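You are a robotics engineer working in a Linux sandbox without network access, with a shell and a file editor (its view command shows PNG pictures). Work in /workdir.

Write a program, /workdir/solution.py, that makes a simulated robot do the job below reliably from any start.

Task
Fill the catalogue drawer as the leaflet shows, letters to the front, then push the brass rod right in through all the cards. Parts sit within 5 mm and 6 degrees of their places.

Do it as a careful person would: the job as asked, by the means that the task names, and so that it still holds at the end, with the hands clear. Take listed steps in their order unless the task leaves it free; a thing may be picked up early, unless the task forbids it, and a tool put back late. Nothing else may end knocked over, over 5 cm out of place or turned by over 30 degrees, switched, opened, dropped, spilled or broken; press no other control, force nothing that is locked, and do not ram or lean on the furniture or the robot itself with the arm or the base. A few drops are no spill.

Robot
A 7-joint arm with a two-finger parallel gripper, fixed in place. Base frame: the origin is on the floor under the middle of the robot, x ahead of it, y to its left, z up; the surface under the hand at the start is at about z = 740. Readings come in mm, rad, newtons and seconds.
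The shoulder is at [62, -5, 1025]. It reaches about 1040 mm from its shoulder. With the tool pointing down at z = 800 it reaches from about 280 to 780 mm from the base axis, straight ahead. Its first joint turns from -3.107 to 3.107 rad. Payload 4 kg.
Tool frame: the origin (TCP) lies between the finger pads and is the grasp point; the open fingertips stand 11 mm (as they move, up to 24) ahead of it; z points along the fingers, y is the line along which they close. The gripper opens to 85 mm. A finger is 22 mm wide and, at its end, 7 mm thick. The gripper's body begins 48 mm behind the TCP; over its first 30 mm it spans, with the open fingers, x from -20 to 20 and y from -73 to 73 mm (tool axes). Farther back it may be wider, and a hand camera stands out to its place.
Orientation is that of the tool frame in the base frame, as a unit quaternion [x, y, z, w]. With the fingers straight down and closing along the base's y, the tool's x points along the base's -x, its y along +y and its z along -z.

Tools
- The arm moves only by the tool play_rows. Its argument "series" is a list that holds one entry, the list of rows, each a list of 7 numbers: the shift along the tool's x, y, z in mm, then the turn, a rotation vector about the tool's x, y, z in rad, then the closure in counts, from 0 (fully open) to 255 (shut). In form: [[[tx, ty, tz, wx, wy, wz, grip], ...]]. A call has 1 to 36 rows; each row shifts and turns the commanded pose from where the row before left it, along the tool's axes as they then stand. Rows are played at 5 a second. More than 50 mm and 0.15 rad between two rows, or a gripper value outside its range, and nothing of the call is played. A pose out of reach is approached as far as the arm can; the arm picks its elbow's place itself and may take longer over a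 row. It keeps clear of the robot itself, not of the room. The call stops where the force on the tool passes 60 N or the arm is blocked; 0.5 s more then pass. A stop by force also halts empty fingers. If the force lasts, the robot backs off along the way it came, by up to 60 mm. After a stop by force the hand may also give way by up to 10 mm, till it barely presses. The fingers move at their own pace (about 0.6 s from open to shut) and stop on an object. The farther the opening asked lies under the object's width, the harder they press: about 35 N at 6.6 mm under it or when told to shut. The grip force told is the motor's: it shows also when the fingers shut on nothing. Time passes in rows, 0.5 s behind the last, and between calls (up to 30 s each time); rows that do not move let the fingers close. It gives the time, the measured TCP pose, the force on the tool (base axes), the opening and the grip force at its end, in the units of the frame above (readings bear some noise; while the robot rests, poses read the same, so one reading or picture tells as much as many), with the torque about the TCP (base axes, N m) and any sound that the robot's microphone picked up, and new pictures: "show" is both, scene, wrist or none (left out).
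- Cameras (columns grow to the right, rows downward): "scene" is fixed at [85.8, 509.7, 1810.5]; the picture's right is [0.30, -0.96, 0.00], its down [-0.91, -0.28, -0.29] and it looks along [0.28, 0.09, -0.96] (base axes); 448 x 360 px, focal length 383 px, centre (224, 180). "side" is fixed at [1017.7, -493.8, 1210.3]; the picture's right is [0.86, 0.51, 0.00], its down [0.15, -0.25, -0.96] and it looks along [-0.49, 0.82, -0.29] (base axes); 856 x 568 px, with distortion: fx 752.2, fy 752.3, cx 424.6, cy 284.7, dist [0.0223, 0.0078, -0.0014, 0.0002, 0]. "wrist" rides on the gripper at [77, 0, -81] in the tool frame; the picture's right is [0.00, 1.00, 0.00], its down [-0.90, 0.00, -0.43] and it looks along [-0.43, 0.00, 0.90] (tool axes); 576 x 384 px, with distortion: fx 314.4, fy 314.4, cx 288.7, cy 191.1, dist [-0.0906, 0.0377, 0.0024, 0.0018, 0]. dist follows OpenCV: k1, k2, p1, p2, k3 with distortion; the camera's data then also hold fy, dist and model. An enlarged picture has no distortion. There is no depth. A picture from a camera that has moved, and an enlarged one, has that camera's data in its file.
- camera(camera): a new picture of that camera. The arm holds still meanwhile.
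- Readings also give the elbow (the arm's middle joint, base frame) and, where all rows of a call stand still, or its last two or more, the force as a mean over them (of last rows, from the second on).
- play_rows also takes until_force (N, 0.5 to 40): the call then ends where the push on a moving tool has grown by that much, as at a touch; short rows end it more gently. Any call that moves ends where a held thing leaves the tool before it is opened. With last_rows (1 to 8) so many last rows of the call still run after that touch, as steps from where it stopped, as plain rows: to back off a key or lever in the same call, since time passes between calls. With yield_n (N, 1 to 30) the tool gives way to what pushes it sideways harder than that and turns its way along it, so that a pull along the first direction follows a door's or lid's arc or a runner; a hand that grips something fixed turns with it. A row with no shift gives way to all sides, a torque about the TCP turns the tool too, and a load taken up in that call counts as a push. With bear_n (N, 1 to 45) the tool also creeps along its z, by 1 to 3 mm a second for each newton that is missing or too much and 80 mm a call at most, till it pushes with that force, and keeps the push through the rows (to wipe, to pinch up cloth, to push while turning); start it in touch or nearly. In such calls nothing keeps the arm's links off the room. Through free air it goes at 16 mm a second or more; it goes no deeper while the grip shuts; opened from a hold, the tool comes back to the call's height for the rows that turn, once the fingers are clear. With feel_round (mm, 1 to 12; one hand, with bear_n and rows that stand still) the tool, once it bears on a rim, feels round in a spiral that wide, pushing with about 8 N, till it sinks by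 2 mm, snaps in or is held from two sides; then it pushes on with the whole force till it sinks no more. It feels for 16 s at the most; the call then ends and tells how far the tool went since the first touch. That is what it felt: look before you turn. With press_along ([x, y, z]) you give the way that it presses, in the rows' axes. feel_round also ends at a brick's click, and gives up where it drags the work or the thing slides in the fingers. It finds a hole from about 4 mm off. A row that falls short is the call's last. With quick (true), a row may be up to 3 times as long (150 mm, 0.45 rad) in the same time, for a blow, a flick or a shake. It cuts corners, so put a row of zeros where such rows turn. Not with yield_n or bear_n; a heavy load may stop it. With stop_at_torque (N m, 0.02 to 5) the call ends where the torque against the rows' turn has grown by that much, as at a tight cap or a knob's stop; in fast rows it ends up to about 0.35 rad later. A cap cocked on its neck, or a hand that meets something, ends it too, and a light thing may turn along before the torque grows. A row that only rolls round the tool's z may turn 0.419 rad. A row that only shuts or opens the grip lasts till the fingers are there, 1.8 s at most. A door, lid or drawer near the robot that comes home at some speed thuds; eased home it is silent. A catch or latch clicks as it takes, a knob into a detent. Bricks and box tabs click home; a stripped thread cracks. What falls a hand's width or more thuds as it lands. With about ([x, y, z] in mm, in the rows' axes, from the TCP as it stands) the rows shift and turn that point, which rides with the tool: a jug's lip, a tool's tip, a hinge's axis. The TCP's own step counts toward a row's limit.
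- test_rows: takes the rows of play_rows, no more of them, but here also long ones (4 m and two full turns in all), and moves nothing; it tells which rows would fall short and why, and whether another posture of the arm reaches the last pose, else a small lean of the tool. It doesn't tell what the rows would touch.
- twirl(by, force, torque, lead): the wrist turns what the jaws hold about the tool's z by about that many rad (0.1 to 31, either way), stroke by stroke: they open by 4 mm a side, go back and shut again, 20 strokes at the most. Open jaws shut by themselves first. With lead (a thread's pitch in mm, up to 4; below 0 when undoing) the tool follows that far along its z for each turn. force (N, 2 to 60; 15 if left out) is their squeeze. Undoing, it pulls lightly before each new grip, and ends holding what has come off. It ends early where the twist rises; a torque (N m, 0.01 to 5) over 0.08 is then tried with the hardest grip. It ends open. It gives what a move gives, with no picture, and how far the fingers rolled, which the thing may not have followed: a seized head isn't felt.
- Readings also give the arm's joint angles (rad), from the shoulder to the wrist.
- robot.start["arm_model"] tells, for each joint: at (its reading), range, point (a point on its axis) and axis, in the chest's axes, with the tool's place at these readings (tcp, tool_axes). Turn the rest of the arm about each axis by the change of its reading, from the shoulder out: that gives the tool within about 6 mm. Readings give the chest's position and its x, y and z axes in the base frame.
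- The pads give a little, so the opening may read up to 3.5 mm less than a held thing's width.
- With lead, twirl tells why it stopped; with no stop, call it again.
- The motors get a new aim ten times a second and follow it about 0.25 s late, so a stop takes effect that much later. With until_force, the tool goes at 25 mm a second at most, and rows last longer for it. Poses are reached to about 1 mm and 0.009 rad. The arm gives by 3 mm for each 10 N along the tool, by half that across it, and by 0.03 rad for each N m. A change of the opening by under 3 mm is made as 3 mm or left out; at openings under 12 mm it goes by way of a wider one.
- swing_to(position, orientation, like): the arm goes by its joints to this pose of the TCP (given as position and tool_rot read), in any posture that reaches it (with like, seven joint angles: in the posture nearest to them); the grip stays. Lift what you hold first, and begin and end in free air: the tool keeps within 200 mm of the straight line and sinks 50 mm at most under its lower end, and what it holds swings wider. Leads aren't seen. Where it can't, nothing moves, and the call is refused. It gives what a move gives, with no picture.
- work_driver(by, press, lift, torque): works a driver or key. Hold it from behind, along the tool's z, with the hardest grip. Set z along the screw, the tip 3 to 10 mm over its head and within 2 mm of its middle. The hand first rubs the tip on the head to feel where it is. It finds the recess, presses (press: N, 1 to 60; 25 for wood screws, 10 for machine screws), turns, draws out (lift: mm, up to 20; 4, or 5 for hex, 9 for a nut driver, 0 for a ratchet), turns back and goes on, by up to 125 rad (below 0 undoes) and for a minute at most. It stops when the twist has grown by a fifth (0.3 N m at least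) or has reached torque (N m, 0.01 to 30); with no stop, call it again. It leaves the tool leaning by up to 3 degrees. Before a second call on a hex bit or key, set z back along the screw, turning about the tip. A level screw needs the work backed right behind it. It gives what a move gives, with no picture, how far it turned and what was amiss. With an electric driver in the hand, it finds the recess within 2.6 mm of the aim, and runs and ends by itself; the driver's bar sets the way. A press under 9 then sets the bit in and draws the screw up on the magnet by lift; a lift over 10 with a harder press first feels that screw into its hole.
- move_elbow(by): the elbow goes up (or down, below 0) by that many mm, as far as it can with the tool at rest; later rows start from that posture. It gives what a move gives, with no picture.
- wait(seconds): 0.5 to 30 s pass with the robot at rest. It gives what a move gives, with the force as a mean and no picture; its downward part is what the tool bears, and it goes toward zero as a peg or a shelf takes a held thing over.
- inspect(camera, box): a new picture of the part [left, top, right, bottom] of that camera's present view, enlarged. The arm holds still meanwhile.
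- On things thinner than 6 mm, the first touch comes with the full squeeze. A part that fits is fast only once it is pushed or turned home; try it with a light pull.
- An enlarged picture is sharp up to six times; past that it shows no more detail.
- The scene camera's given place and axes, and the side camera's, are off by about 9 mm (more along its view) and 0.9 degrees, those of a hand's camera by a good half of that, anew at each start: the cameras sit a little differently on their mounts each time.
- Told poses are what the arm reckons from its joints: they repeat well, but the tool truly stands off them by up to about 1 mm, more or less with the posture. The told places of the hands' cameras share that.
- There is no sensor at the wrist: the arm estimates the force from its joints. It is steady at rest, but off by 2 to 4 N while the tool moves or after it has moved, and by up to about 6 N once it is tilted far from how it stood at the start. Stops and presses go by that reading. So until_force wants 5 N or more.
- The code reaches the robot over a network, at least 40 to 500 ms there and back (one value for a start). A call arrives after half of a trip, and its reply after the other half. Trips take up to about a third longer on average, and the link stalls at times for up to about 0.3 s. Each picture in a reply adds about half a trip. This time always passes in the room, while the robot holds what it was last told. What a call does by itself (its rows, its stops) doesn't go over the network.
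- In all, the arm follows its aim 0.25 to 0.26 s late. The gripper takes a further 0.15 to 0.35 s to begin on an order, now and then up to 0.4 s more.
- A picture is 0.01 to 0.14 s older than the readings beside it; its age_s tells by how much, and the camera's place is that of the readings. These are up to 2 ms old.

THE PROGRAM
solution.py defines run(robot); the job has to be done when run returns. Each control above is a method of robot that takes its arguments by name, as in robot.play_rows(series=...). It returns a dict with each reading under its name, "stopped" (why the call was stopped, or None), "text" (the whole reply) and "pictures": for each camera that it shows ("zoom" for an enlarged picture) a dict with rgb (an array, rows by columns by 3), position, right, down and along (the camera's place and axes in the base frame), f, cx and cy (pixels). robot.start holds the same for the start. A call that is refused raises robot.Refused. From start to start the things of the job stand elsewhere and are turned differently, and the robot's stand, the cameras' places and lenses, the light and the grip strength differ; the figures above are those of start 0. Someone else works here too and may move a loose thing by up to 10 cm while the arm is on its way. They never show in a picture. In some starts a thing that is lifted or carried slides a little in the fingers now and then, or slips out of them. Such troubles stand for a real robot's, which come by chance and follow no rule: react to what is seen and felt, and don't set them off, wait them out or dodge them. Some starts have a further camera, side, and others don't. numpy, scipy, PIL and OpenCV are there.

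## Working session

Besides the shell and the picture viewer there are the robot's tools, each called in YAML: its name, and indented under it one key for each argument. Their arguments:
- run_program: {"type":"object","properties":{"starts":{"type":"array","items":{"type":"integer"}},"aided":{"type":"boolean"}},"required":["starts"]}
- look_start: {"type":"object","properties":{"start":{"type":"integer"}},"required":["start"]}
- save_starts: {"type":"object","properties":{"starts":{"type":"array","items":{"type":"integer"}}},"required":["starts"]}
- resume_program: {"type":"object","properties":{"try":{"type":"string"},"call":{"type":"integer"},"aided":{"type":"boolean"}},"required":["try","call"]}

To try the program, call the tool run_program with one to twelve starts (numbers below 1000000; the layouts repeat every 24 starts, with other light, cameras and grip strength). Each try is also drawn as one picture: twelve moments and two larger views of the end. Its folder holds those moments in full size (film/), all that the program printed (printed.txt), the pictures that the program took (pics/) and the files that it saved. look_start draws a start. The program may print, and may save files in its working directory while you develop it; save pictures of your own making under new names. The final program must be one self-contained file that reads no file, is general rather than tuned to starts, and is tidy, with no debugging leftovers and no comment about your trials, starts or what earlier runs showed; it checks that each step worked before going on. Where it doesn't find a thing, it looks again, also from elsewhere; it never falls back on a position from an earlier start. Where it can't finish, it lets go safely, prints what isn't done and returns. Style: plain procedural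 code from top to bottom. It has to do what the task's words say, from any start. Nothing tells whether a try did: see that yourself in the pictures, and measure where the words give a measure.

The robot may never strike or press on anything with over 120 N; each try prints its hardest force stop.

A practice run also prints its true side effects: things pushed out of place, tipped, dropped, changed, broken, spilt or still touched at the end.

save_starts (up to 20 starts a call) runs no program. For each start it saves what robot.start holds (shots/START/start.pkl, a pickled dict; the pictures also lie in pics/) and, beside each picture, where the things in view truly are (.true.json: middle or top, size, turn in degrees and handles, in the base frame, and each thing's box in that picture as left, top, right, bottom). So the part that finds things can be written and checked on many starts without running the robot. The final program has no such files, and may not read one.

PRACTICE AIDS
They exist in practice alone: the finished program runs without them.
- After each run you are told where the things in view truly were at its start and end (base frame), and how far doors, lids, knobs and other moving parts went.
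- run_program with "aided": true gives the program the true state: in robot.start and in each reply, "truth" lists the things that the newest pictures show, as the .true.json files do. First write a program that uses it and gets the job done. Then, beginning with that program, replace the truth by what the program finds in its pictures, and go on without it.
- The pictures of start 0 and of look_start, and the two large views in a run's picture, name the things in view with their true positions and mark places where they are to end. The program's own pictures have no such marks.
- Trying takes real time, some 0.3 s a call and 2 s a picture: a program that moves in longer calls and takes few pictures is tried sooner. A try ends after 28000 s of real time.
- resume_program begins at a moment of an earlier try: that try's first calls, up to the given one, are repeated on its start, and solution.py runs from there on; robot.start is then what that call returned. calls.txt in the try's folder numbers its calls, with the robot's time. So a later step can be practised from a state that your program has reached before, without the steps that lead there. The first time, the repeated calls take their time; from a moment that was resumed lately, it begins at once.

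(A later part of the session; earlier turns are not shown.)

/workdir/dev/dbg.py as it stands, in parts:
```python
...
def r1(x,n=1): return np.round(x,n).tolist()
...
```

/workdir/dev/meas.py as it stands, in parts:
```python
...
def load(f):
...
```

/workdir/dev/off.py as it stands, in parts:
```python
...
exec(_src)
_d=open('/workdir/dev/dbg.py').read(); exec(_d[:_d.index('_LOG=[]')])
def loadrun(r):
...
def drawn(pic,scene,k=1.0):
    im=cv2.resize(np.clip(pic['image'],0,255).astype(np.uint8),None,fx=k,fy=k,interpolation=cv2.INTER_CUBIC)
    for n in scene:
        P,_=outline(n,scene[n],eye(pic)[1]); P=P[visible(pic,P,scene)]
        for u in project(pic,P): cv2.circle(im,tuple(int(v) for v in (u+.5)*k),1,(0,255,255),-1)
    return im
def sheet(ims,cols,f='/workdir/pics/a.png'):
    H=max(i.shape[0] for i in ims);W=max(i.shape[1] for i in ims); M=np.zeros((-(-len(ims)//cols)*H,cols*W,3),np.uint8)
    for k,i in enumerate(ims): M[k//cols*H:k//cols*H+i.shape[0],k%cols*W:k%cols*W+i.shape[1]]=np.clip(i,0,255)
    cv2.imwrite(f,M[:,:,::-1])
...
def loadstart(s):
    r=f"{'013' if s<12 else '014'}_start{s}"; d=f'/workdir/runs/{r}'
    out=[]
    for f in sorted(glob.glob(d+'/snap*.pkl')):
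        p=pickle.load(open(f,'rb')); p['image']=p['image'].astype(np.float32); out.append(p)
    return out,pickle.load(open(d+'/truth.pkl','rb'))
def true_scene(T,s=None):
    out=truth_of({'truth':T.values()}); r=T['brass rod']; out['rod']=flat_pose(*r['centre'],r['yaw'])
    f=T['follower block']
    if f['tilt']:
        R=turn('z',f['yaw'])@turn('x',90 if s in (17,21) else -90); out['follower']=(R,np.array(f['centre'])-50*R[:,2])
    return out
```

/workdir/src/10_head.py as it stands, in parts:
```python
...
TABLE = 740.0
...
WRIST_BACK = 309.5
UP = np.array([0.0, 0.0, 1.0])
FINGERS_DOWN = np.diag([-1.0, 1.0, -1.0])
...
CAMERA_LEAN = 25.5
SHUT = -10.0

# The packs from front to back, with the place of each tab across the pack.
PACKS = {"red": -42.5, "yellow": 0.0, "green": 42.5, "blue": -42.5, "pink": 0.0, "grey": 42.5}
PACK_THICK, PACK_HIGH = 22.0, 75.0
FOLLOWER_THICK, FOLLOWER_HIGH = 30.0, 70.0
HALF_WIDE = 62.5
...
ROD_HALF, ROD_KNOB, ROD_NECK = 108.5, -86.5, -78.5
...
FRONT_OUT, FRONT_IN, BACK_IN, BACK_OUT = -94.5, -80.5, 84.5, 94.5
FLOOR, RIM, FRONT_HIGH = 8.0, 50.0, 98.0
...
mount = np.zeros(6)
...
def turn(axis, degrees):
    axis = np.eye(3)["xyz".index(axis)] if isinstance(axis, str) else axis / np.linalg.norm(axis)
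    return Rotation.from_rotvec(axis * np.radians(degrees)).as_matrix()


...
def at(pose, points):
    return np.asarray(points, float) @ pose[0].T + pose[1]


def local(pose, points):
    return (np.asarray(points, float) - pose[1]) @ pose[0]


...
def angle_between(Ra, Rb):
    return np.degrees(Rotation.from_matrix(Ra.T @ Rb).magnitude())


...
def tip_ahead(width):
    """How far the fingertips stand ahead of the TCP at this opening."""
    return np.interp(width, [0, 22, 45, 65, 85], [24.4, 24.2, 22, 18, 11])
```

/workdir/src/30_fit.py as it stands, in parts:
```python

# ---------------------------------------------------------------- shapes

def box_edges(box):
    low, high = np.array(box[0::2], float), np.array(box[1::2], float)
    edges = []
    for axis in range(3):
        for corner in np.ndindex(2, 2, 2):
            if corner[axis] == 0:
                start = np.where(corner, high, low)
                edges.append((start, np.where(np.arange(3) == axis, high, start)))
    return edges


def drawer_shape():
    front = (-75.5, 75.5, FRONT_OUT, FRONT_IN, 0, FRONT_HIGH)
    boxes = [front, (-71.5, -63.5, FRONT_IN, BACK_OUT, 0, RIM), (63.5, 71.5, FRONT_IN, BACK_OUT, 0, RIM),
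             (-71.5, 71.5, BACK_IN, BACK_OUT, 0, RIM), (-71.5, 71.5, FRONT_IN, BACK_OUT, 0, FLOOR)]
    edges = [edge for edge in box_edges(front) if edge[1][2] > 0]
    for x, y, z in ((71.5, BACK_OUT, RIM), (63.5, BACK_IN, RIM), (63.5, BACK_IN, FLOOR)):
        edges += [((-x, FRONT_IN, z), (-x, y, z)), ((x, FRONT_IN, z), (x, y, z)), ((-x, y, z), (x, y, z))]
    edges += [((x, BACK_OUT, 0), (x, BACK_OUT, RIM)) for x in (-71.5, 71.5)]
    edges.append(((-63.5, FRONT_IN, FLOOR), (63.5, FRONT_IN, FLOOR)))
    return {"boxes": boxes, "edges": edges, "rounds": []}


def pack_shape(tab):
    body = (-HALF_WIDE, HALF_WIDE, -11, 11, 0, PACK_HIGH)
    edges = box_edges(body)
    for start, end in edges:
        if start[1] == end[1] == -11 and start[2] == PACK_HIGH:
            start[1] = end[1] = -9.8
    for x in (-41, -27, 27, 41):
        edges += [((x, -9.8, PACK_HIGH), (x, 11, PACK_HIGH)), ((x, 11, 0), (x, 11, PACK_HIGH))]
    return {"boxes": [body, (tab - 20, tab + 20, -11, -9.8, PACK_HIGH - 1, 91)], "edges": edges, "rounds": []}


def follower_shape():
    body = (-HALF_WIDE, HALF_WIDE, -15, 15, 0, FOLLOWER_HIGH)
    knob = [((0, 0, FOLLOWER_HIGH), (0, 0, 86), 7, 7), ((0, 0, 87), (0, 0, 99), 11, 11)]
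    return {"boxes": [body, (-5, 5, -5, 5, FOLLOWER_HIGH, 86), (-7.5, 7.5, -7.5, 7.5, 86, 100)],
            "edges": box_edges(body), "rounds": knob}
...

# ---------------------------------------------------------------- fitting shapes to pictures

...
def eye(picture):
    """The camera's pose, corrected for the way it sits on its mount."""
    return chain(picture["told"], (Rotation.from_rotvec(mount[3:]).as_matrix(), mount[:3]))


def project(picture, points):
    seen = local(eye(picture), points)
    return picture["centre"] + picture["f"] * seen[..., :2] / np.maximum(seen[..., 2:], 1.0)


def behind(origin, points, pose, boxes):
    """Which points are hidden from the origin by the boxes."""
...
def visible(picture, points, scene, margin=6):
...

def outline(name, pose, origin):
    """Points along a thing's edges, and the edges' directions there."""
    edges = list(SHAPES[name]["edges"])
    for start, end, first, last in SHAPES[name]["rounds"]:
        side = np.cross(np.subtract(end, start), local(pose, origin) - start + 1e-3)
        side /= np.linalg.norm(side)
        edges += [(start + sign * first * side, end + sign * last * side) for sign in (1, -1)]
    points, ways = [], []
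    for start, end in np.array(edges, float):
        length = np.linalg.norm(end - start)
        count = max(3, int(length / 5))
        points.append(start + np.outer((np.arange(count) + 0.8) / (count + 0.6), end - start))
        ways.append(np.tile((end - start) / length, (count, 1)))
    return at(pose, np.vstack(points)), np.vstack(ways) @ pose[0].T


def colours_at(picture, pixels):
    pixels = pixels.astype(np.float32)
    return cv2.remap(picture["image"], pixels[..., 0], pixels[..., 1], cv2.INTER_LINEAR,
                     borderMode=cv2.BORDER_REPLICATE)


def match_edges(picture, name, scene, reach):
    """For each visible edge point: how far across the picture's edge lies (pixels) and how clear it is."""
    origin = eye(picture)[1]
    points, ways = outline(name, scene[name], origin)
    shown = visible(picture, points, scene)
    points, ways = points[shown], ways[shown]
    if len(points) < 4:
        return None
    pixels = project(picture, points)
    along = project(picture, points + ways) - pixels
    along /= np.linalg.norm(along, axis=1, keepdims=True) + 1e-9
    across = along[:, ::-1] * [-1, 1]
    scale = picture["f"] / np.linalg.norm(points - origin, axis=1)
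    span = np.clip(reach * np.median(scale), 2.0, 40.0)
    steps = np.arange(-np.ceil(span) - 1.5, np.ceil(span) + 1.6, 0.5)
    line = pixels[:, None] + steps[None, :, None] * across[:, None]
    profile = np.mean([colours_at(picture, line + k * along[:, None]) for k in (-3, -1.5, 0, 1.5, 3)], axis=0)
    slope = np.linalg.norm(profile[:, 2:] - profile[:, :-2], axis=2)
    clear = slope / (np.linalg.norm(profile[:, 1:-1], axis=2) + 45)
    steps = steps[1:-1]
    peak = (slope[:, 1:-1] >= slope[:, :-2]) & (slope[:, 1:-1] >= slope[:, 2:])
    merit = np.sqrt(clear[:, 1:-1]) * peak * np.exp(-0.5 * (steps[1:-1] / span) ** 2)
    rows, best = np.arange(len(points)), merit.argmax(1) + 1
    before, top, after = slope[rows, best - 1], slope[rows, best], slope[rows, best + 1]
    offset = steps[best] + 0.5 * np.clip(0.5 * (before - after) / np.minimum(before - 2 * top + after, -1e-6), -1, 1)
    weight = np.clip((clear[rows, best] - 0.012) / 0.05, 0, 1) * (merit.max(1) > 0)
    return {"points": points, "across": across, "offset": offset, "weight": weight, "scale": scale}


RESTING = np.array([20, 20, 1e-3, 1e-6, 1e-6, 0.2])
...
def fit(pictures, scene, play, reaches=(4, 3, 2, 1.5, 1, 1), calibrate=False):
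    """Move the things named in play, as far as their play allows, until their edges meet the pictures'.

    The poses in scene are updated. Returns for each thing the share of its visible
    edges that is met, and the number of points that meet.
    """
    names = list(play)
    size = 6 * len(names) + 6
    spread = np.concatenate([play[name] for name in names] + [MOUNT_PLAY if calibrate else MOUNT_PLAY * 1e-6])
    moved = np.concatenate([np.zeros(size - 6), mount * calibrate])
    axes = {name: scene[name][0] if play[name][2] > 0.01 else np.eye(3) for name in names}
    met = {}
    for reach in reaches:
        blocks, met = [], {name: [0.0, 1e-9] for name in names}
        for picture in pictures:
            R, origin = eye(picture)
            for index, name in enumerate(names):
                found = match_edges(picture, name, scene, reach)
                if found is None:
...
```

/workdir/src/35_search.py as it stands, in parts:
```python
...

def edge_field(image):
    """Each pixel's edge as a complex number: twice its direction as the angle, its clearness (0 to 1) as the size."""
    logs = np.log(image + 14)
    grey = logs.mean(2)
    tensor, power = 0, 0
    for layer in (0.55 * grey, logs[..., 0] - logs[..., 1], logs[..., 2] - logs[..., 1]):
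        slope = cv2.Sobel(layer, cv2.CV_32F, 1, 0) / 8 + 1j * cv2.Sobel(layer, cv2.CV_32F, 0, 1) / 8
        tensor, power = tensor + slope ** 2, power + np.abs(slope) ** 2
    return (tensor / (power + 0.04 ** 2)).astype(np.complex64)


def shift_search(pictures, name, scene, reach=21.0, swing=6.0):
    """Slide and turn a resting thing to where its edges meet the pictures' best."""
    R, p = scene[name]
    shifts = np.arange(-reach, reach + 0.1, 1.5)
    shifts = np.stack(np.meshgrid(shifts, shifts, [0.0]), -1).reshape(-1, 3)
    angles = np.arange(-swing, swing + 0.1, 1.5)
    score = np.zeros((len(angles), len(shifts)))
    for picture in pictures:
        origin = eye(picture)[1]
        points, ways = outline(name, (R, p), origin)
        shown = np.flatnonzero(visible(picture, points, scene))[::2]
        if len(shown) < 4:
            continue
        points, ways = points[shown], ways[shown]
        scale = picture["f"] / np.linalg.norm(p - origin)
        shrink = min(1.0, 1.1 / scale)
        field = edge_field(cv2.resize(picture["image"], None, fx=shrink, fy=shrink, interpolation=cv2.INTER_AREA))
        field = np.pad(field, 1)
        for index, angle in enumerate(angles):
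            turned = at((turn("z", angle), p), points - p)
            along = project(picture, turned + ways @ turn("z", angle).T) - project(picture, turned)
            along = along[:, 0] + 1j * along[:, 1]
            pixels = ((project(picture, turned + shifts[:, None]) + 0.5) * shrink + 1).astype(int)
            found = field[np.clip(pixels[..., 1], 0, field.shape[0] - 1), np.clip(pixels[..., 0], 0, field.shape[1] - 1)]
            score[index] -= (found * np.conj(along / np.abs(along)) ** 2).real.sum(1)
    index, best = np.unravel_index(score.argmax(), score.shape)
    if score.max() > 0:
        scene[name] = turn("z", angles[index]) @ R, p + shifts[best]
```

```bash
cd /workdir; python - <<'EOF'
s=open('src/30_fit.py').read()
a=s.index('# ---------------------------------------------------------------- fitting')
rest=s[a:]
open('src/25_shapes.py','w').write('''

# ---------------------------------------------------------------- shapes
# A shape has boxes (its solid parts), edges, rounds (start, end and the radius at each)
# and patches (points on a face, the face's outward normal and its tint).

def lattice(xs, ys, zs):
    return np.array(np.meshgrid(xs, ys, zs), float).reshape(3, -1).T


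def box_edges(box):
    low, high = np.array(box[0::2], float), np.array(box[1::2], float)
    edges = []
    for axis in range(3):
        for corner in np.ndindex(2, 2, 2):
            if corner[axis] == 0:
                start = np.where(corner, high, low)
                edges.append((start, np.where(np.arange(3) == axis, high, start)))
    return edges


def drawer_shape():
    front = (-75.5, 75.5, FRONT_OUT, FRONT_IN, 0, FRONT_HIGH)
    boxes = [front, (-71.5, -63.5, FRONT_IN, BACK_OUT, 0, RIM), (63.5, 71.5, FRONT_IN, BACK_OUT, 0, RIM),
             (-71.5, 71.5, BACK_IN, BACK_OUT, 0, RIM), (-71.5, 71.5, FRONT_IN, BACK_OUT, 0, FLOOR)]
    edges = [edge for edge in box_edges(front) if edge[1][2] > 0]
    for x, y, z in ((71.5, BACK_OUT, RIM), (63.5, BACK_IN, RIM), (63.5, BACK_IN, FLOOR)):
        edges += [((-x, FRONT_IN, z), (-x, y, z)), ((x, FRONT_IN, z), (x, y, z)), ((-x, y, z), (x, y, z))]
    edges += [((x, BACK_OUT, 0), (x, BACK_OUT, RIM)) for x in (-71.5, 71.5)]
    edges.append(((-63.5, FRONT_IN, FLOOR), (63.5, FRONT_IN, FLOOR)))
    patches = [(lattice([x], [-50, 0, 50], [RIM]), UP, WOOD) for x in (-67.5, 67.5)]
    patches.append((lattice([-50, 0, 50], [-87.5], [FRONT_HIGH]), UP, WOOD))
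    return {"boxes": boxes, "edges": edges, "rounds": [], "patches": patches}


def pack_shape(tab, tint):
    body = (-HALF_WIDE, HALF_WIDE, -11, 11, 0, PACK_HIGH)
    edges = box_edges(body)
    for start, end in edges:
        if start[1] == end[1] == -11 and start[2] == PACK_HIGH:
            start[1] = end[1] = -9.8
    for x in (-41, -27, 27, 41):
        edges += [((x, -9.8, PACK_HIGH), (x, 11, PACK_HIGH)), ((x, 11, 0), (x, 11, PACK_HIGH))]
    guide = np.add(tint, [0, -0.4, 0])
    patches = [(lattice([tab - 14, tab + 14], [y], [81, 86]), way * BACK, guide) for y, way in ((-11, -1), (-9.8, 1))]
    for x, colour in ((-52, PAPER), (-34, tint), (0, PAPER), (34, tint), (52, PAPER)):
        patches += [(lattice([x - 2, x + 2], [-2, 2, 6], [PACK_HIGH]), UP, colour),
                    (lattice([x], [11], [40, 50, 60]), BACK, colour), (lattice([x], [-11], [40, 50, 60]), -BACK, guide)]
    return {"boxes": [body, (tab - 20, tab + 20, -11, -9.8, PACK_HIGH - 1, 91)], "edges": edges, "rounds": [],
            "patches": patches}


def follower_shape():
    body = (-HALF_WIDE, HALF_WIDE, -15, 15, 0, FOLLOWER_HIGH)
    knob = [((0, 0, FOLLOWER_HIGH), (0, 0, 86), 7, 7), ((0, 0, 87), (0, 0, 99), 11, 11)]
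    patches = [(lattice([x - 10, x + 10], [-6, 6], [FOLLOWER_HIGH]), UP, WOOD) for x in (-40, 40)]
    for way in (-1, 1):
        patches += [(lattice([x - 10, x + 10], [15 * way], [25, 50]), way * BACK, WOOD) for x in (-40, 40)]
        patches += [(lattice([-1, 1], [15 * way], [10, 12]), way * BACK, np.add(WOOD, [0, -1.2, 0])),
                    (lattice([-2, 2], [11 * way], [91, 95]), way * BACK, WOOD)]
    return {"boxes": [body, (-5, 5, -5, 5, FOLLOWER_HIGH, 86), (-7.5, 7.5, -7.5, 7.5, 86, 100)],
            "edges": box_edges(body), "rounds": knob, "patches": patches}


def rod_shape():
    """The rod's origin is on its axis, half way along; its tip lies towards y."""
    parts = ((-ROD_HALF, ROD_KNOB, 8, 8), (ROD_KNOB, ROD_NECK, 6, 6), (ROD_NECK, ROD_HALF - 5, 2.5, 2.5),
             (ROD_HALF - 5, ROD_HALF, 2.5, 0.5))
    patches = [(lattice([-3, 0, 3], [y - 3, y + 3], [7]), UP, BRASS) for y in (-102, -93)]
    patches += [(lattice([0], [y - 10, y, y + 10], [2.2]), UP, BRASS) for y in (-40, 0, 85)]
    return {"boxes": [(-5.5, 5.5, -ROD_HALF, ROD_KNOB, -5.5, 5.5), (-1.7, 1.7, ROD_KNOB, ROD_HALF - 5, -1.7, 1.7)],
            "edges": [((-4, y, 7.3), (4, y, 7.3)) for y in (-ROD_HALF, ROD_KNOB)],
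            "rounds": [((0, a, 0), (0, b, 0), first, last) for a, b, first, last in parts], "patches": patches}


def hand_boxes(width):
    """Boxes in the tool's frame that enclose the fingers and their links."""
    inner, tip = width / 2, tip_ahead(width)
    boxes = []
    for low, high, half, z0, z1 in ((inner - 1, inner + 14, 12.5, tip - 38, tip + 1.5),
                                    (min(inner, 8) - 2, inner + 31, 19, -60, tip - 36)):
        boxes += [(-half, half, low, high, z0, z1), (-half, half, -high, -low, z0, z1)]
    return boxes


SHAPES = {"drawer": drawer_shape(), "follower": follower_shape(), "rod": rod_shape()}
SHAPES.update({name: pack_shape(tab, tint) for name, (tab, tint) in PACKS.items()})
''')
open('src/30_fit.py','w').write('\n\n'+rest)
s=open('src/10_head.py').read()
a=s.index('# The packs from'); b=s.index('PACK_THICK,')
s=s[:a]+'''# A tint is (log red over green, log brightness, log blue over green).
PAPER, WOOD, BRASS = (0.12, 0.0, -0.2), (0.34, 0.0, -0.52), (0.18, 0.0, -0.48)

# The packs in the leaflet's order, from front to back: the place of the tab across the pack, and the tint.
PACKS = {"red": (-42.5, (1.0, -1.06, -0.36)), "yellow": (0.0, (0.27, -0.1, -1.22)),
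         "green": (42.5, (-0.32, -0.42, -0.62)), "blue": (-42.5, (-0.24, -0.64, 0.3)),
         "pink": (0.0, (0.45, -0.26, 0.03)), "grey": (42.5, (0.11, -0.47, -0.08))}
'''+s[b:]
s=s.replace('UP = np.array([0.0, 0.0, 1.0])','ACROSS, BACK, UP = np.eye(3)')
open('src/10_head.py','w').write(s)
EOF
cat >> src/35_search.py <<'EOF'


def tints(colours):
    logs = np.log(colours + 4.0)
    return logs - logs[..., 1:2] * [1, 0, 1]


def colour_error(pictures, name, scene):
    """How ill the thing's colours suit the pictures: about 1 where they do."""
    errors = []
    for picture in pictures:
        rows = []
        for points, normal, tint in SHAPES[name]["patches"]:
            points, normal = at(scene[name], points), scene[name][0] @ normal
            sight = eye(picture)[1] - points[0]
            shown = visible(picture, points + 0.3 * normal, scene)
            if shown.mean() >= 0.5 and sight @ normal > 0.17 * np.linalg.norm(sight):
                seen = np.median(colours_at(picture, project(picture, points[shown])[None])[0], axis=0)
                rows.append(tints(seen) - tint + [0, 0.5 * (1 - normal[2]), 0])
        if len(rows) > 1:
            rows = np.array(rows) - [0, np.median(rows, axis=0)[1], 0]
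            errors += list(np.minimum(((rows / [0.16, 0.3, 0.18]) ** 2).sum(1), 9))
    return np.mean(errors) if errors else 9.0


def lies(name, fallen):
    """The ways in which a thing may rest: its axes, and its origin's height over the table or a board."""
    if name == "drawer":
        return [(np.eye(3), 0.0)]
    if name == "rod":
        return [(np.eye(3), 16.0)] + [(turn("x", -1.7), 5.2)] * fallen
    half = (FOLLOWER_THICK if name == "follower" else PACK_THICK) / 2
    ways = [(np.eye(3), 0.0), (turn("x", -90), half), (turn("x", 90), half),
            (turn("y", -90), HALF_WIDE), (turn("y", 90), HALF_WIDE)]
    return ways if fallen else ways[:2 if name == "follower" else 1]


def top_view(picture, corner, size, height):
    """The picture laid flat on a level plane, CELL mm a pixel, and the part of it that shows."""
    cells = np.stack([*np.meshgrid(*(corner[k] + CELL * np.arange(size[k]) for k in (0, 1))),
                      np.full(size[::-1], height)], -1)
    if "soft" not in picture:
        scale = picture["f"] / (eye(picture)[1][2] - TABLE)
        picture["soft"] = {"image": cv2.GaussianBlur(picture["image"], (0, 0), 0.3 * CELL * scale)}
    shown = visible(picture, cells[::3, ::3].reshape(-1, 3), {}).reshape(cells[::3, ::3].shape[:2])
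    shown = cv2.resize(cv2.erode(shown.astype(np.uint8), None), tuple(size), interpolation=cv2.INTER_NEAREST)
    return colours_at(picture["soft"], project(picture, cells)), shown > 0


def proposals(picture, name, lie, count):
    """Poses in which the thing's upper edges, seen from above, lie on edges of the picture."""
    R, lift = lie
    points, ways = outline(name, (R, lift * UP), 5000 * UP)
    upper = ~behind(5000 * UP, points, (R, lift * UP), SHAPES[name]["boxes"])
    upper &= (np.abs(ways[:, 2]) < 0.5) & (points[:, 2] > 0.28 * points[:, 2].max())
    points, ways = points[upper][::2], ways[upper][::2]
    levels = 12 * np.round(points[:, 2] / 12)
    camera = eye(picture)
    reach = min(560.0, 1.2 * (camera[1][2] - TABLE))
    middle = camera[1] + camera[0][:, 2] * (camera[1][2] - TABLE)
    corner, size, pad = middle[:2] - reach, [int(2 * reach / CELL)] * 2, int(130 / CELL)
    fields = {}
    for level in set(levels):
        view, shown = top_view(picture, corner, size, TABLE + 6 + level)
        field = (edge_field(view) * shown).view(np.float32).reshape(*size, 2)
        fields[level] = np.pad(cv2.GaussianBlur(field, (0, 0), 0.7), ((pad, pad), (pad, pad), (0, 0)))
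    best, best_yaw = np.zeros(size, np.float32), np.zeros(size)
    for yaw in range(0, 360, 3):
        double = np.radians(2 * yaw)
        along = {level: field @ np.float32([-np.cos(double), -np.sin(double)]) for level, field in fields.items()}
        score = np.zeros(size, np.float32)
        offsets = np.round(points @ turn("z", yaw).T / CELL).astype(int) + pad
        for (x, y, _), way, level in zip(offsets, ways, levels):
            (np.add if abs(way[0]) > 0.7 else np.subtract)(score, along[level][y:y + size[1], x:x + size[0]], out=score)
        best_yaw[score > best] = yaw
        best = np.maximum(best, score)
    middle = R @ np.mean([np.min(points @ R, 0), np.max(points @ R, 0)], axis=0) * [1, 1, 0]
    found = []
    for _ in range(count):
        row, column = np.unravel_index(best.argmax(), best.shape)
        yaw = best_yaw[row, column]
        place = np.r_[corner + CELL * np.array([column, row]), TABLE + 6 + lift]
        found += [(turn("z", yaw) @ R, place), (turn("z", yaw + 180) @ R, place + 2 * turn("z", yaw) @ middle)]
        cv2.circle(best, (int(column), int(row)), int(18 / CELL), 0, -1)
    return found


def candidates(pictures, name, scene, fallen=False):
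    """Poses that the thing may have, as (merit, pose), the likeliest first."""
    found = []
    for picture in pictures:
        for index, lie in enumerate(lies(name, fallen)):
            kind = ("red" if name in PACKS else name), index
            if kind not in picture:
                picture[kind] = proposals(picture, kind[0], lie, 12)
            for pose in picture[kind]:
                trial = {**scene, name: pose}
                if colour_error([picture], name, trial) > 5.5:
                    continue
                share, count = fit([picture], trial, {name: RESTING}, (4, 2.5, 1.5, 1))[name]
                doubt = 0.12 * colour_error([picture], name, trial)
                found.append((share * count / (count + 12) - doubt, trial[name]))
    return sorted(found, key=lambda item: -item[0])
EOF
sed -i 's/^SHUT = -10.0/SHUT = -10.0\nCELL = 2.5/' src/10_head.py
cat > t6.py <<'EOF'
exec(open('dev/off.py').read())
import time
cal=pickle.load(open('cal.pkl','rb'))
for s in map(int,sys.argv[1:]):
    P,T=loadstart(s); sc,m=cal[s]; mount[:]=0; t=time.time(); line=''
    found={}
    for n in ['drawer',*PACKS,'follower','rod']:
        c=candidates(P[:3],n,found)
        def ok(p): return np.linalg.norm(at(p,[0,0,0])-sc[n][1])<30 and (angle_between(p[0],sc[n][0])<8 or n=='follower' and angle_between(p[0],sc[n][0]@turn('z',180))<8)
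        g=max([m for m,p in c if ok(p)],default=-9); b=max([m for m,p in c if not ok(p)],default=-9)
        line+=f" {n[:3]} {g:.2f}/{b:.2f}"+('!!' if g<b+.05 else '')
        if c and ok(c[0][1]): found[n]=c[0][1]
    print(s,line,round(time.time()-t))
EOF
python t6.py 0 1 21
```

```text
0  dra 0.56/0.50 red 0.51/-0.07 yel 0.71/0.48 gre 0.88/0.30 blu 0.75/0.31 pin 0.63/0.54 gre 0.81/0.47 fol 0.44/0.48!! rod -9.00/0.60!! 13
1  dra 0.81/0.46 red 0.69/0.39 yel 0.71/0.47 gre 0.81/0.33 blu 0.75/0.32 pin 0.67/0.61 gre 0.75/0.56 fol 0.51/0.43 rod -9.00/0.26!! 15
21  dra 0.51/0.38 red 0.56/0.61!! yel 0.69/0.49 gre 0.79/0.35 blu 0.61/0.37 pin -9.00/0.54!! gre 0.82/0.65 fol 0.63/0.40 rod -9.00/0.46!! 13
```

```bash
cd /workdir; cat > t7.py <<'EOF'
exec(open('dev/off.py').read())
cal=pickle.load(open('cal.pkl','rb'))
for s in (0,21):
    P,T=loadstart(s); sc,m=cal[s]
    for n in ['drawer','red','pink','follower','rod']:
        for i,p in enumerate(P[:3]):
            mount[:]=m; t={n:sc[n]}; ce=colour_error([p],n,t); q=fit([p],t,{n:RESTING},(2,1.5,1))[n]
            if q[1]<10: continue
            mount[:]=0; t={n:(sc[n][0],sc[n][1]*[1,1,0]+[0,0,TABLE+6+lies(n,0)[-1 if sc[n][0][2,2]<.5 else 0][1]])}; q2=fit([p],t,{n:RESTING},(8,6,4,3,2,1.5,1))[n]; ce2=colour_error([p],n,t)
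            pr=proposals(p,'red' if n in PACKS else n,lies(n,0)[-1 if sc[n][0][2,2]<.5 else 0],40)
            k=[j//2 for j,x in enumerate(pr) if np.linalg.norm(x[1]-t[n][1])<10 and angle_between(x[0],t[n][0])<6]
            print(s,n,i,q,round(ce,1),q2,round(ce2,1),'rank',k)
EOF
python t7.py
```

```text
0 drawer 0 (0.91, 327) 1.1 (0.68, 244) 0.9 rank [0]
0 drawer 1 (0.96, 377) 0.3 (0.64, 252) 0.3 rank [0]
0 drawer 2 (0.95, 324) 0.4 (0.57, 188) 0.3 rank [0]
0 red 0 (0.98, 115) 3.2 (0.99, 115) 3.2 rank [1]
0 red 1 (0.98, 135) 2.0 (0.98, 134) 1.9 rank [2]
0 pink 0 (0.79, 94) 1.3 (0.8, 95) 1.4 rank [0]
0 pink 1 (0.85, 79) 0.6 (0.84, 70) 0.7 rank [10]
0 follower 1 (0.94, 110) 1.8 (0.4, 45) 4.0 rank [21]
0 follower 2 (0.92, 130) 2.3 (0.77, 108) 2.1 rank [0]
0 rod 0 (0.82, 80) 3.1 (0.84, 81) 3.5 rank []
0 rod 1 (0.68, 67) 2.9 (0.66, 64) 1.6 rank []
21 drawer 0 (0.95, 291) 0.1 (0.53, 162) 0.1 rank [0]
21 drawer 1 (0.88, 325) 0.5 (0.47, 172) 2.8 rank [0]
21 drawer 2 (0.86, 246) 0.1 (0.32, 94) 0.0 rank [3]
21 red 0 (0.75, 48) 0.2 (0.66, 80) 0.2 rank [1]
21 pink 0 (0.75, 50) 0.1 (0.75, 62) 0.1 rank []
21 follower 1 (0.92, 109) 2.9 (0.92, 109) 2.8 rank []
21 follower 2 (0.86, 123) 1.4 (0.87, 125) 1.4 rank []
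21 rod 0 (0.83, 57) 0.3 (0.76, 62) 0.5 rank []
21 rod 1 (0.79, 24) 9.0 (0.8, 30) 9.0 rank []
```

```bash
cd /workdir; python - <<'EOF'
s=open('src/30_fit.py').read()
a=s.index('def outline'); b=s.index('def colours_at')
s=s[:a]+'''def outline(name, pose, origin, spacing=5.0):
    """Points along a thing's edges as seen from the origin, their directions and the numbers of their edges."""
    edges = list(SHAPES[name]["edges"])
    for start, end, first, last in SHAPES[name]["rounds"]:
        side = np.cross(np.subtract(end, start), local(pose, origin) - start + 1e-3)
        side /= np.linalg.norm(side)
        edges += [(start + sign * first * side, end + sign * last * side) for sign in (1, -1)]
    start, end = np.array(edges, float).transpose(1, 0, 2)
    lengths = np.linalg.norm(end - start, axis=1)
    counts = np.maximum(3, (lengths / spacing).astype(int))
    numbers = np.repeat(np.arange(len(edges)), counts)
    shares = np.concatenate([(np.arange(count) + 0.8) / (count + 0.6) for count in counts])
    spans = (end - start)[numbers]
    return at(pose, start[numbers] + shares[:, None] * spans), spans / lengths[numbers, None] @ pose[0].T, numbers


'''+s[b:]
s=s.replace("points, ways = outline(name, scene[name], origin)","points, ways, _ = outline(name, scene[name], origin)")
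s=s.replace("if play[name][2] > 0.01 else","if play[name][3:5].max() > 1e-5 and play[name][2] > 0.01 else")
s=s.replace("LOOSE = ","LEVEL = np.array([20, 20, 8, 1e-6, 1e-6, 0.2])\nLOOSE = ")
open('src/30_fit.py','w').write(s)
s=open('src/35_search.py').read()
s=s.replace("points, ways = outline(name, (R, p), origin)","points, ways, _ = outline(name, (R, p), origin)")
s=s.replace("def edge_field(image):","def edge_field(image, faint=0.04):").replace("power + 0.04 ** 2","power + faint ** 2")
s=s.replace("points, ways = outline(name, (R, lift * UP), 5000 * UP)","points, ways, numbers = outline(name, (R, lift * UP), 5000 * UP, 12)")
s=s.replace("points, ways = points[upper][::2], ways[upper][::2]","points, ways, numbers = points[upper], ways[upper], numbers[upper]")
s=s.replace("edge_field(view) * shown","edge_field(view, 0.025) * shown")
a=s.index("        for (x, y, _), way, level in zip"); b=s.index("        best_yaw[score > best]")
s=s[:a]+'''        for number in set(numbers):
            part = np.flatnonzero(numbers == number)
            field, sign = along[levels[part[0]]], 1 if abs(ways[part[0], 0]) > 0.7 else -1
            total = sum(field[y:y + size[1], x:x + size[0]] for x, y, _ in offsets[part])
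            score += np.sqrt(np.maximum(sign * total, 0))
'''+s[b:]
s=s.replace("{name: RESTING}, (4, 2.5, 1.5, 1))[name]","{name: LEVEL}, (4, 3, 2, 1.5, 1))[name]")
open('src/35_search.py','w').write(s)
for f in ('dev/dbg.py','dev/off.py'):
    s=open(f).read().replace("P,_=outline","P,_,_=outline"); open(f,'w').write(s)
EOF
sed -i 's/{n:RESTING},(8,6,4/{n:LEVEL},(8,6,4/' t7.py; python t7.py;  python t6.py 0 1 21
```

```text
0 drawer 0 (0.91, 327) 1.1 (0.92, 331) 0.9 rank []
0 drawer 1 (0.96, 377) 0.3 (0.95, 374) 0.3 rank []
0 drawer 2 (0.95, 324) 0.4 (0.95, 322) 0.4 rank []
0 red 0 (0.98, 115) 3.2 (0.99, 115) 3.2 rank [1]
0 red 1 (0.98, 135) 2.0 (0.98, 135) 2.0 rank [1]
0 pink 0 (0.79, 94) 1.3 (0.8, 95) 1.4 rank [0]
0 pink 1 (0.85, 79) 0.6 (0.85, 71) 0.7 rank [5]
0 follower 1 (0.94, 110) 1.8 (0.49, 55) 3.4 rank []
0 follower 2 (0.92, 130) 2.3 (0.91, 129) 2.3 rank []
0 rod 0 (0.82, 80) 3.1 (0.81, 79) 3.5 rank [25]
0 rod 1 (0.68, 67) 2.9 (0.66, 65) 1.7 rank [22]
21 drawer 0 (0.95, 291) 0.1 (0.95, 309) 0.1 rank []
21 drawer 1 (0.88, 325) 0.5 (0.89, 325) 0.5 rank []
21 drawer 2 (0.86, 246) 0.1 (0.53, 158) 0.2 rank []
21 red 0 (0.75, 48) 0.2 (0.76, 93) 0.2 rank [1]
21 pink 0 (0.75, 50) 0.1 (0.76, 62) 0.1 rank []
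21 follower 1 (0.92, 109) 2.9 (0.92, 109) 2.7 rank []
21 follower 2 (0.86, 123) 1.4 (0.86, 123) 1.6 rank []
21 rod 0 (0.83, 57) 0.3 (0.76, 62) 0.4 rank []
21 rod 1 (0.79, 24) 9.0 (0.81, 31) 9.0 rank []
0  dra 0.89/0.67 red 0.66/0.29 yel 0.71/0.48 gre 0.88/0.30 blu 0.75/0.27 pin 0.64/0.54 gre 0.81/0.47 fol -9.00/0.55!! rod -9.00/0.60!! 16
1  dra 0.89/0.45 red 0.69/0.40 yel 0.69/0.46 gre 0.82/0.28 blu 0.75/0.30 pin 0.66/0.63!! gre 0.76/0.31 fol 0.66/0.45 rod -9.00/0.38!! 16
21  dra 0.89/0.58 red 0.65/0.61!! yel 0.69/0.50 gre 0.83/0.39 blu 0.69/0.40 pin -9.00/0.52!! gre 0.82/0.66 fol 0.62/0.35 rod -9.00/0.30!! 16
```

```bash
cd /workdir; cat > t8.py <<'EOF'
exec(open('dev/off.py').read())
cal=pickle.load(open('cal.pkl','rb')); ims=[]
for s,n,i,l in ((0,'follower',2,1),(0,'rod',0,0),(21,'follower',2,1),(21,'rod',0,0)):
    P,T=loadstart(s); sc,m=cal[s]; p=P[i]; mount[:]=0
    pr=proposals(p,n,lies(n,0)[l],6)[::2]
    im=p['image']
    for k,x in enumerate(pr):
        im=drawn({**p,'image':im},{n:x}); cv2.putText(im,str(k),tuple(int(v) for v in project(p,x[1])),0,.6,(255,0,0),2)
    ims.append(im)
sheet(ims,2)
EOF
python t8.py
```

```text
(no output)
```

View /workdir/pics/a.png

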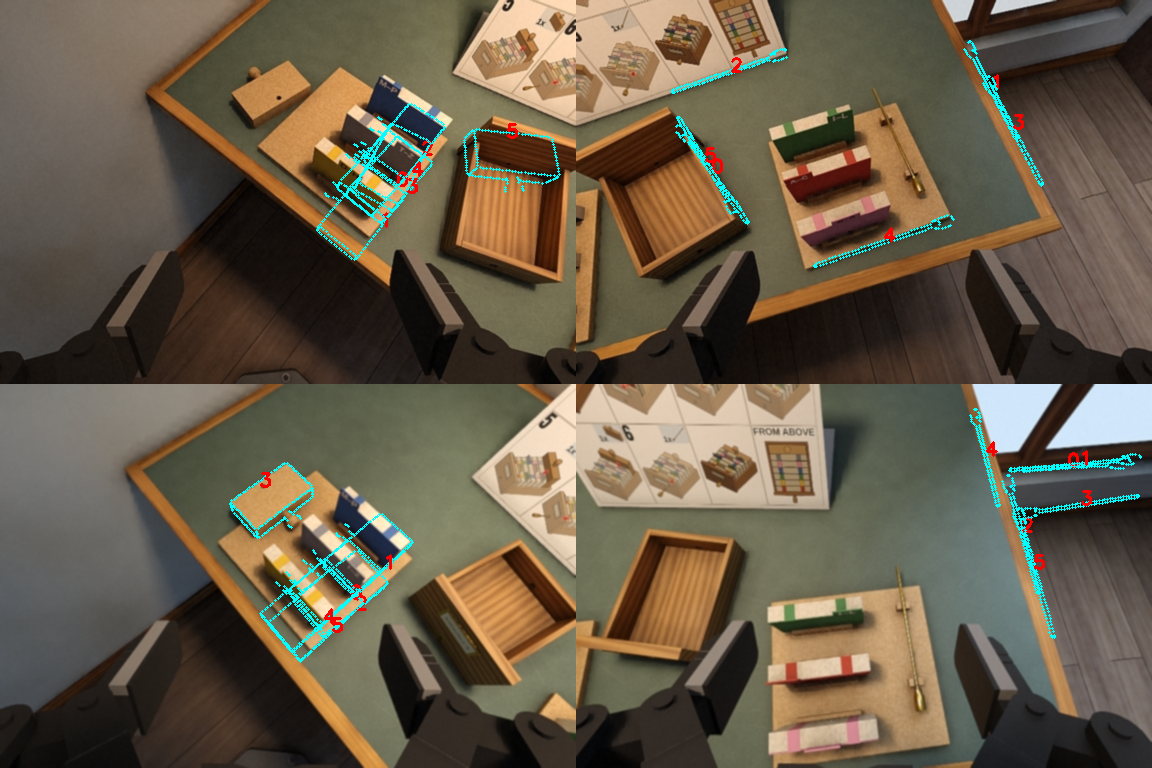

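```bash
cd /workdir; python - <<'EOF'
s=open('src/35_search.py').read()
a=s.index('def top_view')
s=s[:a]+'''def top_view(picture, corner, size, height, scene):
    """The picture laid flat on a level plane, CELL mm a pixel, and the part of it that the scene leaves open."""
    cells = np.stack([*np.meshgrid(*(corner[k] + CELL * np.arange(size) for k in (0, 1))),
                      np.full((size, size), height)], -1)
    scale = picture["f"] / (eye(picture)[1][2] - TABLE)
    soft = {"image": cv2.GaussianBlur(picture["image"], (0, 0), 0.3 * CELL * scale)}
    sparse = cells[1::3, 1::3]
    shown = visible(picture, sparse.reshape(-1, 3), scene).reshape(sparse.shape[:2]).astype(np.uint8)
    shown = cv2.resize(cv2.erode(shown, None), (size, size), interpolation=cv2.INTER_NEAREST)
    return colours_at(soft, project(picture, cells)), shown > 0


def top_lines(name, pose):
    """A thing's level lines as seen from above: their points, 1 along x or -1 along y, and their worth."""
    points, ways, numbers = outline(name, pose, 5000 * UP, 12)
    upper = ~behind(5000 * UP, points, pose, SHAPES[name]["boxes"]) & (points[:, 2] > 0.28 * points[:, 2].max())
    lines = [(points[upper & (numbers == number)], 1.0) for number in set(numbers[upper])]
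    lines = [line for line in lines if np.ptp(line[0][:, :2], axis=0).max() > 10]
    lines += [(at(pose, np.linspace(start, end, count)), -1.0) for start, end, count in SHAPES[name].get("plain", [])]
    return [(line, 1 if np.ptp(line[:, 0]) > np.ptp(line[:, 1]) else -1, worth) for line, worth in lines]


def proposals(picture, name, lie, scene, count=14):
    """Poses in which the thing's upper edges, seen from above, lie on edges of the picture."""
    R, lift = lie
    lines = top_lines(name, (R, lift * UP))
    levels = [12 * round(line[0][:, 2].mean() / 12) for line in lines]
    view, camera = eye(picture)
    reach = min(560.0, 1.2 * (camera[2] - TABLE))
    corner, size, pad = (camera + view[:, 2] * (camera[2] - TABLE))[:2] - reach, int(2 * reach / CELL), int(160 / CELL)
    fields = {}
    for level in set(levels):
        image, shown = top_view(picture, corner, size, TABLE + 6 + level, scene)
        field = (edge_field(image, 0.025) * shown).view(np.float32).reshape(size, size, 2)
        fields[level] = np.pad(cv2.GaussianBlur(field, (0, 0), 0.7), ((pad, pad), (pad, pad), (0, 0)))
    best, best_yaw = np.zeros((size, size), np.float32), np.zeros((size, size))
    for yaw in range(0, 360 if name in ("drawer", "rod") else 180, 2 if name == "rod" else 3):
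        double = np.radians(2 * yaw)
        along = {level: field @ np.float32([-np.cos(double), -np.sin(double)]) for level, field in fields.items()}
        score = np.zeros((size, size), np.float32)
        for (points, way, worth), level in zip(lines, levels):
            offsets = np.round(points @ turn("z", yaw).T / CELL).astype(int) + pad
            total = sum(along[level][y:y + size, x:x + size] for x, y, _ in offsets)
            score += worth * np.sqrt(np.maximum(way * total, 0))
        best_yaw[score > best] = yaw
        best = np.maximum(best, score)
    middle = R @ np.mean(np.reshape(SHAPES[name]["boxes"][0], (3, 2)), axis=1) * [1, 1, 0]
    found = []
    for _ in range(count):
        row, column = np.unravel_index(best.argmax(), best.shape)
        about = turn("z", best_yaw[row, column])
        place = np.r_[corner + CELL * np.array([column, row]), TABLE + 6 + lift]
        found.append((about @ R, place))
        if name not in ("drawer", "rod"):
            found.append((turn("z", 180) @ about @ R, place + 2 * about @ middle))
        cv2.circle(best, (int(column), int(row)), int(18 / CELL), 0, -1)
    return found


def candidates(pictures, name, scene, fallen=False):
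    """Poses that the thing may have, as (merit, pose), the likeliest first."""
    found = []
    for picture in pictures:
        for index, lie in enumerate(lies(name, fallen)):
            kind = ("red" if name in PACKS else name), index
            if kind not in picture:
                picture[kind] = proposals(picture, kind[0], lie, scene)
            for pose in picture[kind]:
                trial = {**scene, name: pose}
                if colour_error([picture], name, trial) > 5.5:
                    continue
                share, count = fit([picture], trial, {name: LEVEL}, (4, 3, 2, 1.5, 1))[name]
                doubt = 0.12 * colour_error([picture], name, trial)
                found.append((share * count / (count + 12) - doubt, trial[name]))
    return sorted(found, key=lambda item: -item[0])
'''
open('src/35_search.py','w').write(s)
s=open('src/25_shapes.py').read()
s=s.replace('''    return {"boxes": [(-5.5, 5.5, -ROD_HALF''','''    plain = [((x, -70, 0), (x, 100, 0), 12) for x in (-11, 11)] + [((0, 116, 0), (0, 146, 0), 4),
                                                                 ((0, -146, 0), (0, -116, 0), 4)]
    return {"boxes": [(-5.5, 5.5, -ROD_HALF''')
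s=s.replace('''for a, b, first, last in parts], "patches": patches}''','''for a, b, first, last in parts], "patches": patches,
            "plain": plain}''')
open('src/25_shapes.py','w').write(s)
EOF
(python t6.py 0 1 2 3 4 5 6 7 8 9 10 11 > t6a.txt &  python t6.py 12 13 14 15 16 17 18 19 20 21 22 23 > t6b.txt; wait); cat t6a.txt t6b.txt
```

```text
0  dra 0.89/0.54 red 0.66/0.18 yel 0.71/0.48 gre 0.88/0.30 blu 0.75/0.30 pin 0.62/0.54 gre 0.81/0.47 fol 0.21/0.53!! rod 0.32/0.41!! 16
1  dra 0.89/0.35 red 0.69/0.41 yel 0.71/0.46 gre 0.82/0.39 blu 0.75/0.45 pin 0.66/0.63!! gre 0.82/0.55 fol 0.66/0.45 rod 0.40/0.35!! 16
2  dra 0.91/0.46 red 0.58/0.75!! yel 0.60/0.71!! gre 0.71/0.39 blu 0.86/0.52 pin -9.00/0.57!! gre 0.80/0.81!! fol 0.55/0.44 rod -9.00/0.28!! 18
3  dra 0.88/0.33 red 0.73/0.45 yel 0.62/0.71!! gre 0.79/0.24 blu 0.75/0.17 pin -9.00/0.44!! gre 0.80/0.46 fol 0.60/0.66!! rod 0.49/0.46!! 18
4  dra 0.88/0.29 red 0.88/0.71 yel 0.70/0.72!! gre 0.84/0.51 blu 0.78/0.45 pin -9.00/0.44!! gre 0.76/0.60 fol 0.57/0.67!! rod 0.53/0.39 18
5  dra 0.91/0.37 red 0.54/0.56!! yel 0.71/0.60 gre 0.80/0.41 blu 0.73/0.45 pin -9.00/0.47!! gre 0.73/0.73!! fol 0.81/0.55 rod 0.49/0.25 16
6  dra 0.49/0.28 red -9.00/0.43!! yel 0.66/0.72!! gre 0.87/0.55 blu 0.85/0.63 pin -9.00/0.42!! gre 0.62/0.44 fol -9.00/0.70!! rod -9.00/0.30!! 15
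7  dra 0.89/0.36 red 0.42/0.40!! yel 0.63/0.77!! gre 0.74/0.42 blu 0.77/0.40 pin 0.68/0.61 gre 0.78/0.66 fol 0.57/0.66!! rod 0.58/0.45 17
8  dra 0.82/0.15 red 0.53/0.64!! yel -9.00/0.39!! gre 0.81/0.42 blu 0.81/0.51 pin -9.00/0.51!! gre 0.69/0.88!! fol 0.62/0.31 rod 0.44/0.13 17
9  dra 0.79/0.42 red 0.40/0.79!! yel 0.62/0.39 gre 0.73/0.40 blu 0.72/0.41 pin -9.00/0.61!! gre 0.83/0.69 fol 0.46/0.39 rod -9.00/0.49!! 17
10  dra 0.88/0.31 red 0.80/0.46 yel 0.54/0.39 gre 0.60/0.27 blu 0.76/0.38 pin -9.00/0.45!! gre 0.80/0.37 fol 0.54/0.47 rod 0.35/0.22 19
11  dra 0.81/0.36 red 0.57/0.34 yel 0.67/0.60 gre 0.72/0.33 blu 0.75/0.34 pin 0.70/0.66!! gre 0.73/0.31 fol 0.57/0.30 rod 0.40/0.19 18
12  dra 0.63/0.44 red 0.53/0.31 yel 0.65/0.31 gre 0.79/0.31 blu 0.79/0.31 pin 0.57/0.74!! gre 0.71/0.51 fol 0.61/0.42 rod 0.47/0.30 16
13  dra 0.88/0.58 red 0.59/0.50 yel 0.85/0.63 gre 0.84/0.50 blu 0.58/0.50 pin -9.00/0.62!! gre 0.79/0.73 fol 0.52/0.59!! rod 0.44/0.32 16
14  dra 0.89/0.37 red 0.67/0.43 yel 0.58/0.42 gre 0.87/0.43 blu 0.77/0.43 pin 0.85/0.53 gre 0.85/0.57 fol 0.26/0.50!! rod 0.51/0.49!! 19
15  dra 0.89/0.39 red 0.51/0.57!! yel 0.57/0.33 gre 0.80/0.35 blu 0.64/0.31 pin -9.00/0.53!! gre 0.79/0.44 fol 0.88/0.48 rod -9.00/0.45!! 18
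16  dra 0.88/0.44 red 0.68/0.41 yel 0.56/0.66!! gre 0.77/0.24 blu 0.72/0.24 pin -9.00/0.24!! gre 0.54/0.25 fol 0.81/0.44 rod 0.47/0.48!! 17
17  dra 0.89/0.56 red 0.65/0.43 yel 0.73/0.60 gre 0.83/0.42 blu 0.78/0.43 pin 0.84/0.47 gre 0.77/0.35 fol 0.56/0.54!! rod 0.47/0.37 16
18  dra 0.88/0.45 red 0.77/0.49 yel 0.82/0.74 gre 0.80/0.37 blu 0.73/0.40 pin 0.85/0.42 gre 0.81/0.35 fol 0.71/0.58 rod 0.38/0.44!! 16
19  dra 0.92/0.43 red 0.74/0.41 yel 0.83/0.73 gre 0.81/0.33 blu 0.78/0.34 pin 0.71/0.46 gre 0.88/0.38 fol 0.69/0.54 rod 0.57/0.43 18
20  dra 0.90/0.48 red 0.60/0.11 yel 0.77/0.63 gre 0.83/0.21 blu 0.78/0.23 pin 0.58/0.37 gre 0.74/0.40 fol 0.61/0.47 rod 0.57/0.44 18
21  dra 0.90/0.53 red 0.52/0.62!! yel 0.69/0.50 gre 0.84/0.35 blu 0.69/0.37 pin -9.00/0.52!! gre 0.83/0.66 fol 0.62/0.55 rod -9.00/0.24!! 16
22  dra 0.89/0.70 red -9.00/0.53!! yel 0.60/0.63!! gre 0.89/0.61 blu 0.87/0.54 pin -9.00/0.68!! gre 0.89/0.80 fol 0.58/0.51 rod -9.00/0.45!! 18
23  dra 0.88/0.32 red 0.56/0.82!! yel 0.75/0.54 gre 0.82/0.39 blu 0.66/0.39 pin -9.00/0.53!! gre 0.87/0.66 fol 0.33/0.39!! rod -9.00/0.45!! 19
```

```bash
cd /workdir; cat > t5.py <<'EOF'
exec(open('dev/off.py').read())
cal=pickle.load(open('cal.pkl','rb')); D={}
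for s in range(24):
    P,T=loadstart(s); scene,m=cal[s]; mount[:]=m
    for picture in P:
      for name in scene:
        rows=[];keys=[]
        for points, normal, tint in SHAPES[name]["patches"]:
            p0=points.mean(0); n0=normal
            points, normal = at(scene[name], points), scene[name][0] @ normal
            sight = eye(picture)[1] - points[0]
            shown = visible(picture, points + 0.3 * normal, scene)
            if shown.mean() >= 0.5 and sight @ normal > 0.17 * np.linalg.norm(sight):
                seen = np.median(colours_at(picture, project(picture, points[shown])[None])[0], axis=0)
                rows.append(tints(seen) - tint + [0, 0.5 * (1 - normal[2]), 0])
                k=name if name not in PACKS else 'paper' if tuple(tint)==PAPER else 'tab' if p0[2]>77 else 'front' if n0[1]<0 else 'band'
                if name=='follower': k+='_hole' if p0[2]<15 else '_knob' if p0[2]>80 else '_top' if n0[2] else ''
                if name=='rod': k+='_knob' if p0[1]<-80 else ''
                keys.append(k+('^' if normal[2]>.5 else '|'))
        if len(rows)>1:
            rows=np.array(rows); up=[k[-1]=='^' for k in keys]
            rows=rows-[0,np.median(rows[up] if any(up) else rows,axis=0)[1],0]
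            for k,r in zip(keys,rows): D.setdefault(k,[]).append(r)
for n,v in sorted(D.items()):
    v=np.array(v); print(f'{n:15}',len(v),' '.join(f'{k} '+str(r1(np.percentile(v[:,i],[3,50,97]),2)) for i,k in enumerate(('r-g','g','b-g'))))
EOF
python t5.py
```

```text
band^           651 r-g [-0.12, -0.0, 0.1] g [-0.24, 0.0, 0.13] b-g [-0.14, 0.0, 0.15]
band|           140 r-g [-0.13, 0.12, 0.22] g [-0.43, -0.11, 0.37] b-g [-0.42, -0.05, 0.14]
drawer^         320 r-g [-0.12, -0.01, 0.08] g [-0.17, 0.0, 0.14] b-g [-0.12, 0.05, 0.17]
follower^       22 r-g [-0.15, 0.0, 0.02] g [-0.04, 0.03, 0.1] b-g [-0.1, -0.03, 0.08]
follower_hole^  11 r-g [-0.04, 0.25, 0.49] g [-0.53, 0.01, 0.28] b-g [-0.55, -0.41, -0.19]
follower_hole|  33 r-g [0.04, 0.2, 0.34] g [-0.65, 0.3, 1.13] b-g [-0.54, -0.27, -0.04]
follower_knob^  10 r-g [-0.15, 0.01, 0.04] g [-0.16, -0.06, -0.03] b-g [-0.09, -0.02, 0.07]
follower_knob|  24 r-g [-0.04, 0.04, 0.11] g [-0.36, 0.03, 0.26] b-g [-0.23, -0.11, -0.03]
follower_top^   59 r-g [-0.11, -0.04, -0.01] g [-0.05, 0.0, 0.05] b-g [-0.05, 0.01, 0.07]
follower_top|   4 r-g [0.06, 0.07, 0.1] g [-0.21, -0.11, -0.03] b-g [-0.16, -0.12, -0.1]
follower|       62 r-g [-0.02, 0.07, 0.19] g [-0.71, -0.08, 0.12] b-g [-0.28, -0.16, -0.03]
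front|          723 r-g [-0.12, 0.06, 0.3] g [-0.29, -0.08, 0.19] b-g [-0.24, -0.05, 0.13]
paper^          983 r-g [-0.12, 0.01, 0.07] g [-0.21, 0.0, 0.16] b-g [-0.07, -0.0, 0.08]
paper|          201 r-g [-0.06, 0.07, 0.17] g [-0.24, 0.04, 0.41] b-g [-0.19, -0.08, 0.04]
rod^            130 r-g [-0.1, 0.0, 0.18] g [-0.42, 0.0, 0.18] b-g [-0.31, 0.02, 0.22]
rod_knob^       64 r-g [-0.1, 0.04, 0.14] g [-0.48, 0.0, 0.2] b-g [-0.45, -0.17, 0.11]
tab|            225 r-g [-0.06, 0.11, 0.37] g [-0.44, 0.24, 0.77] b-g [-0.38, -0.07, 0.09]
```

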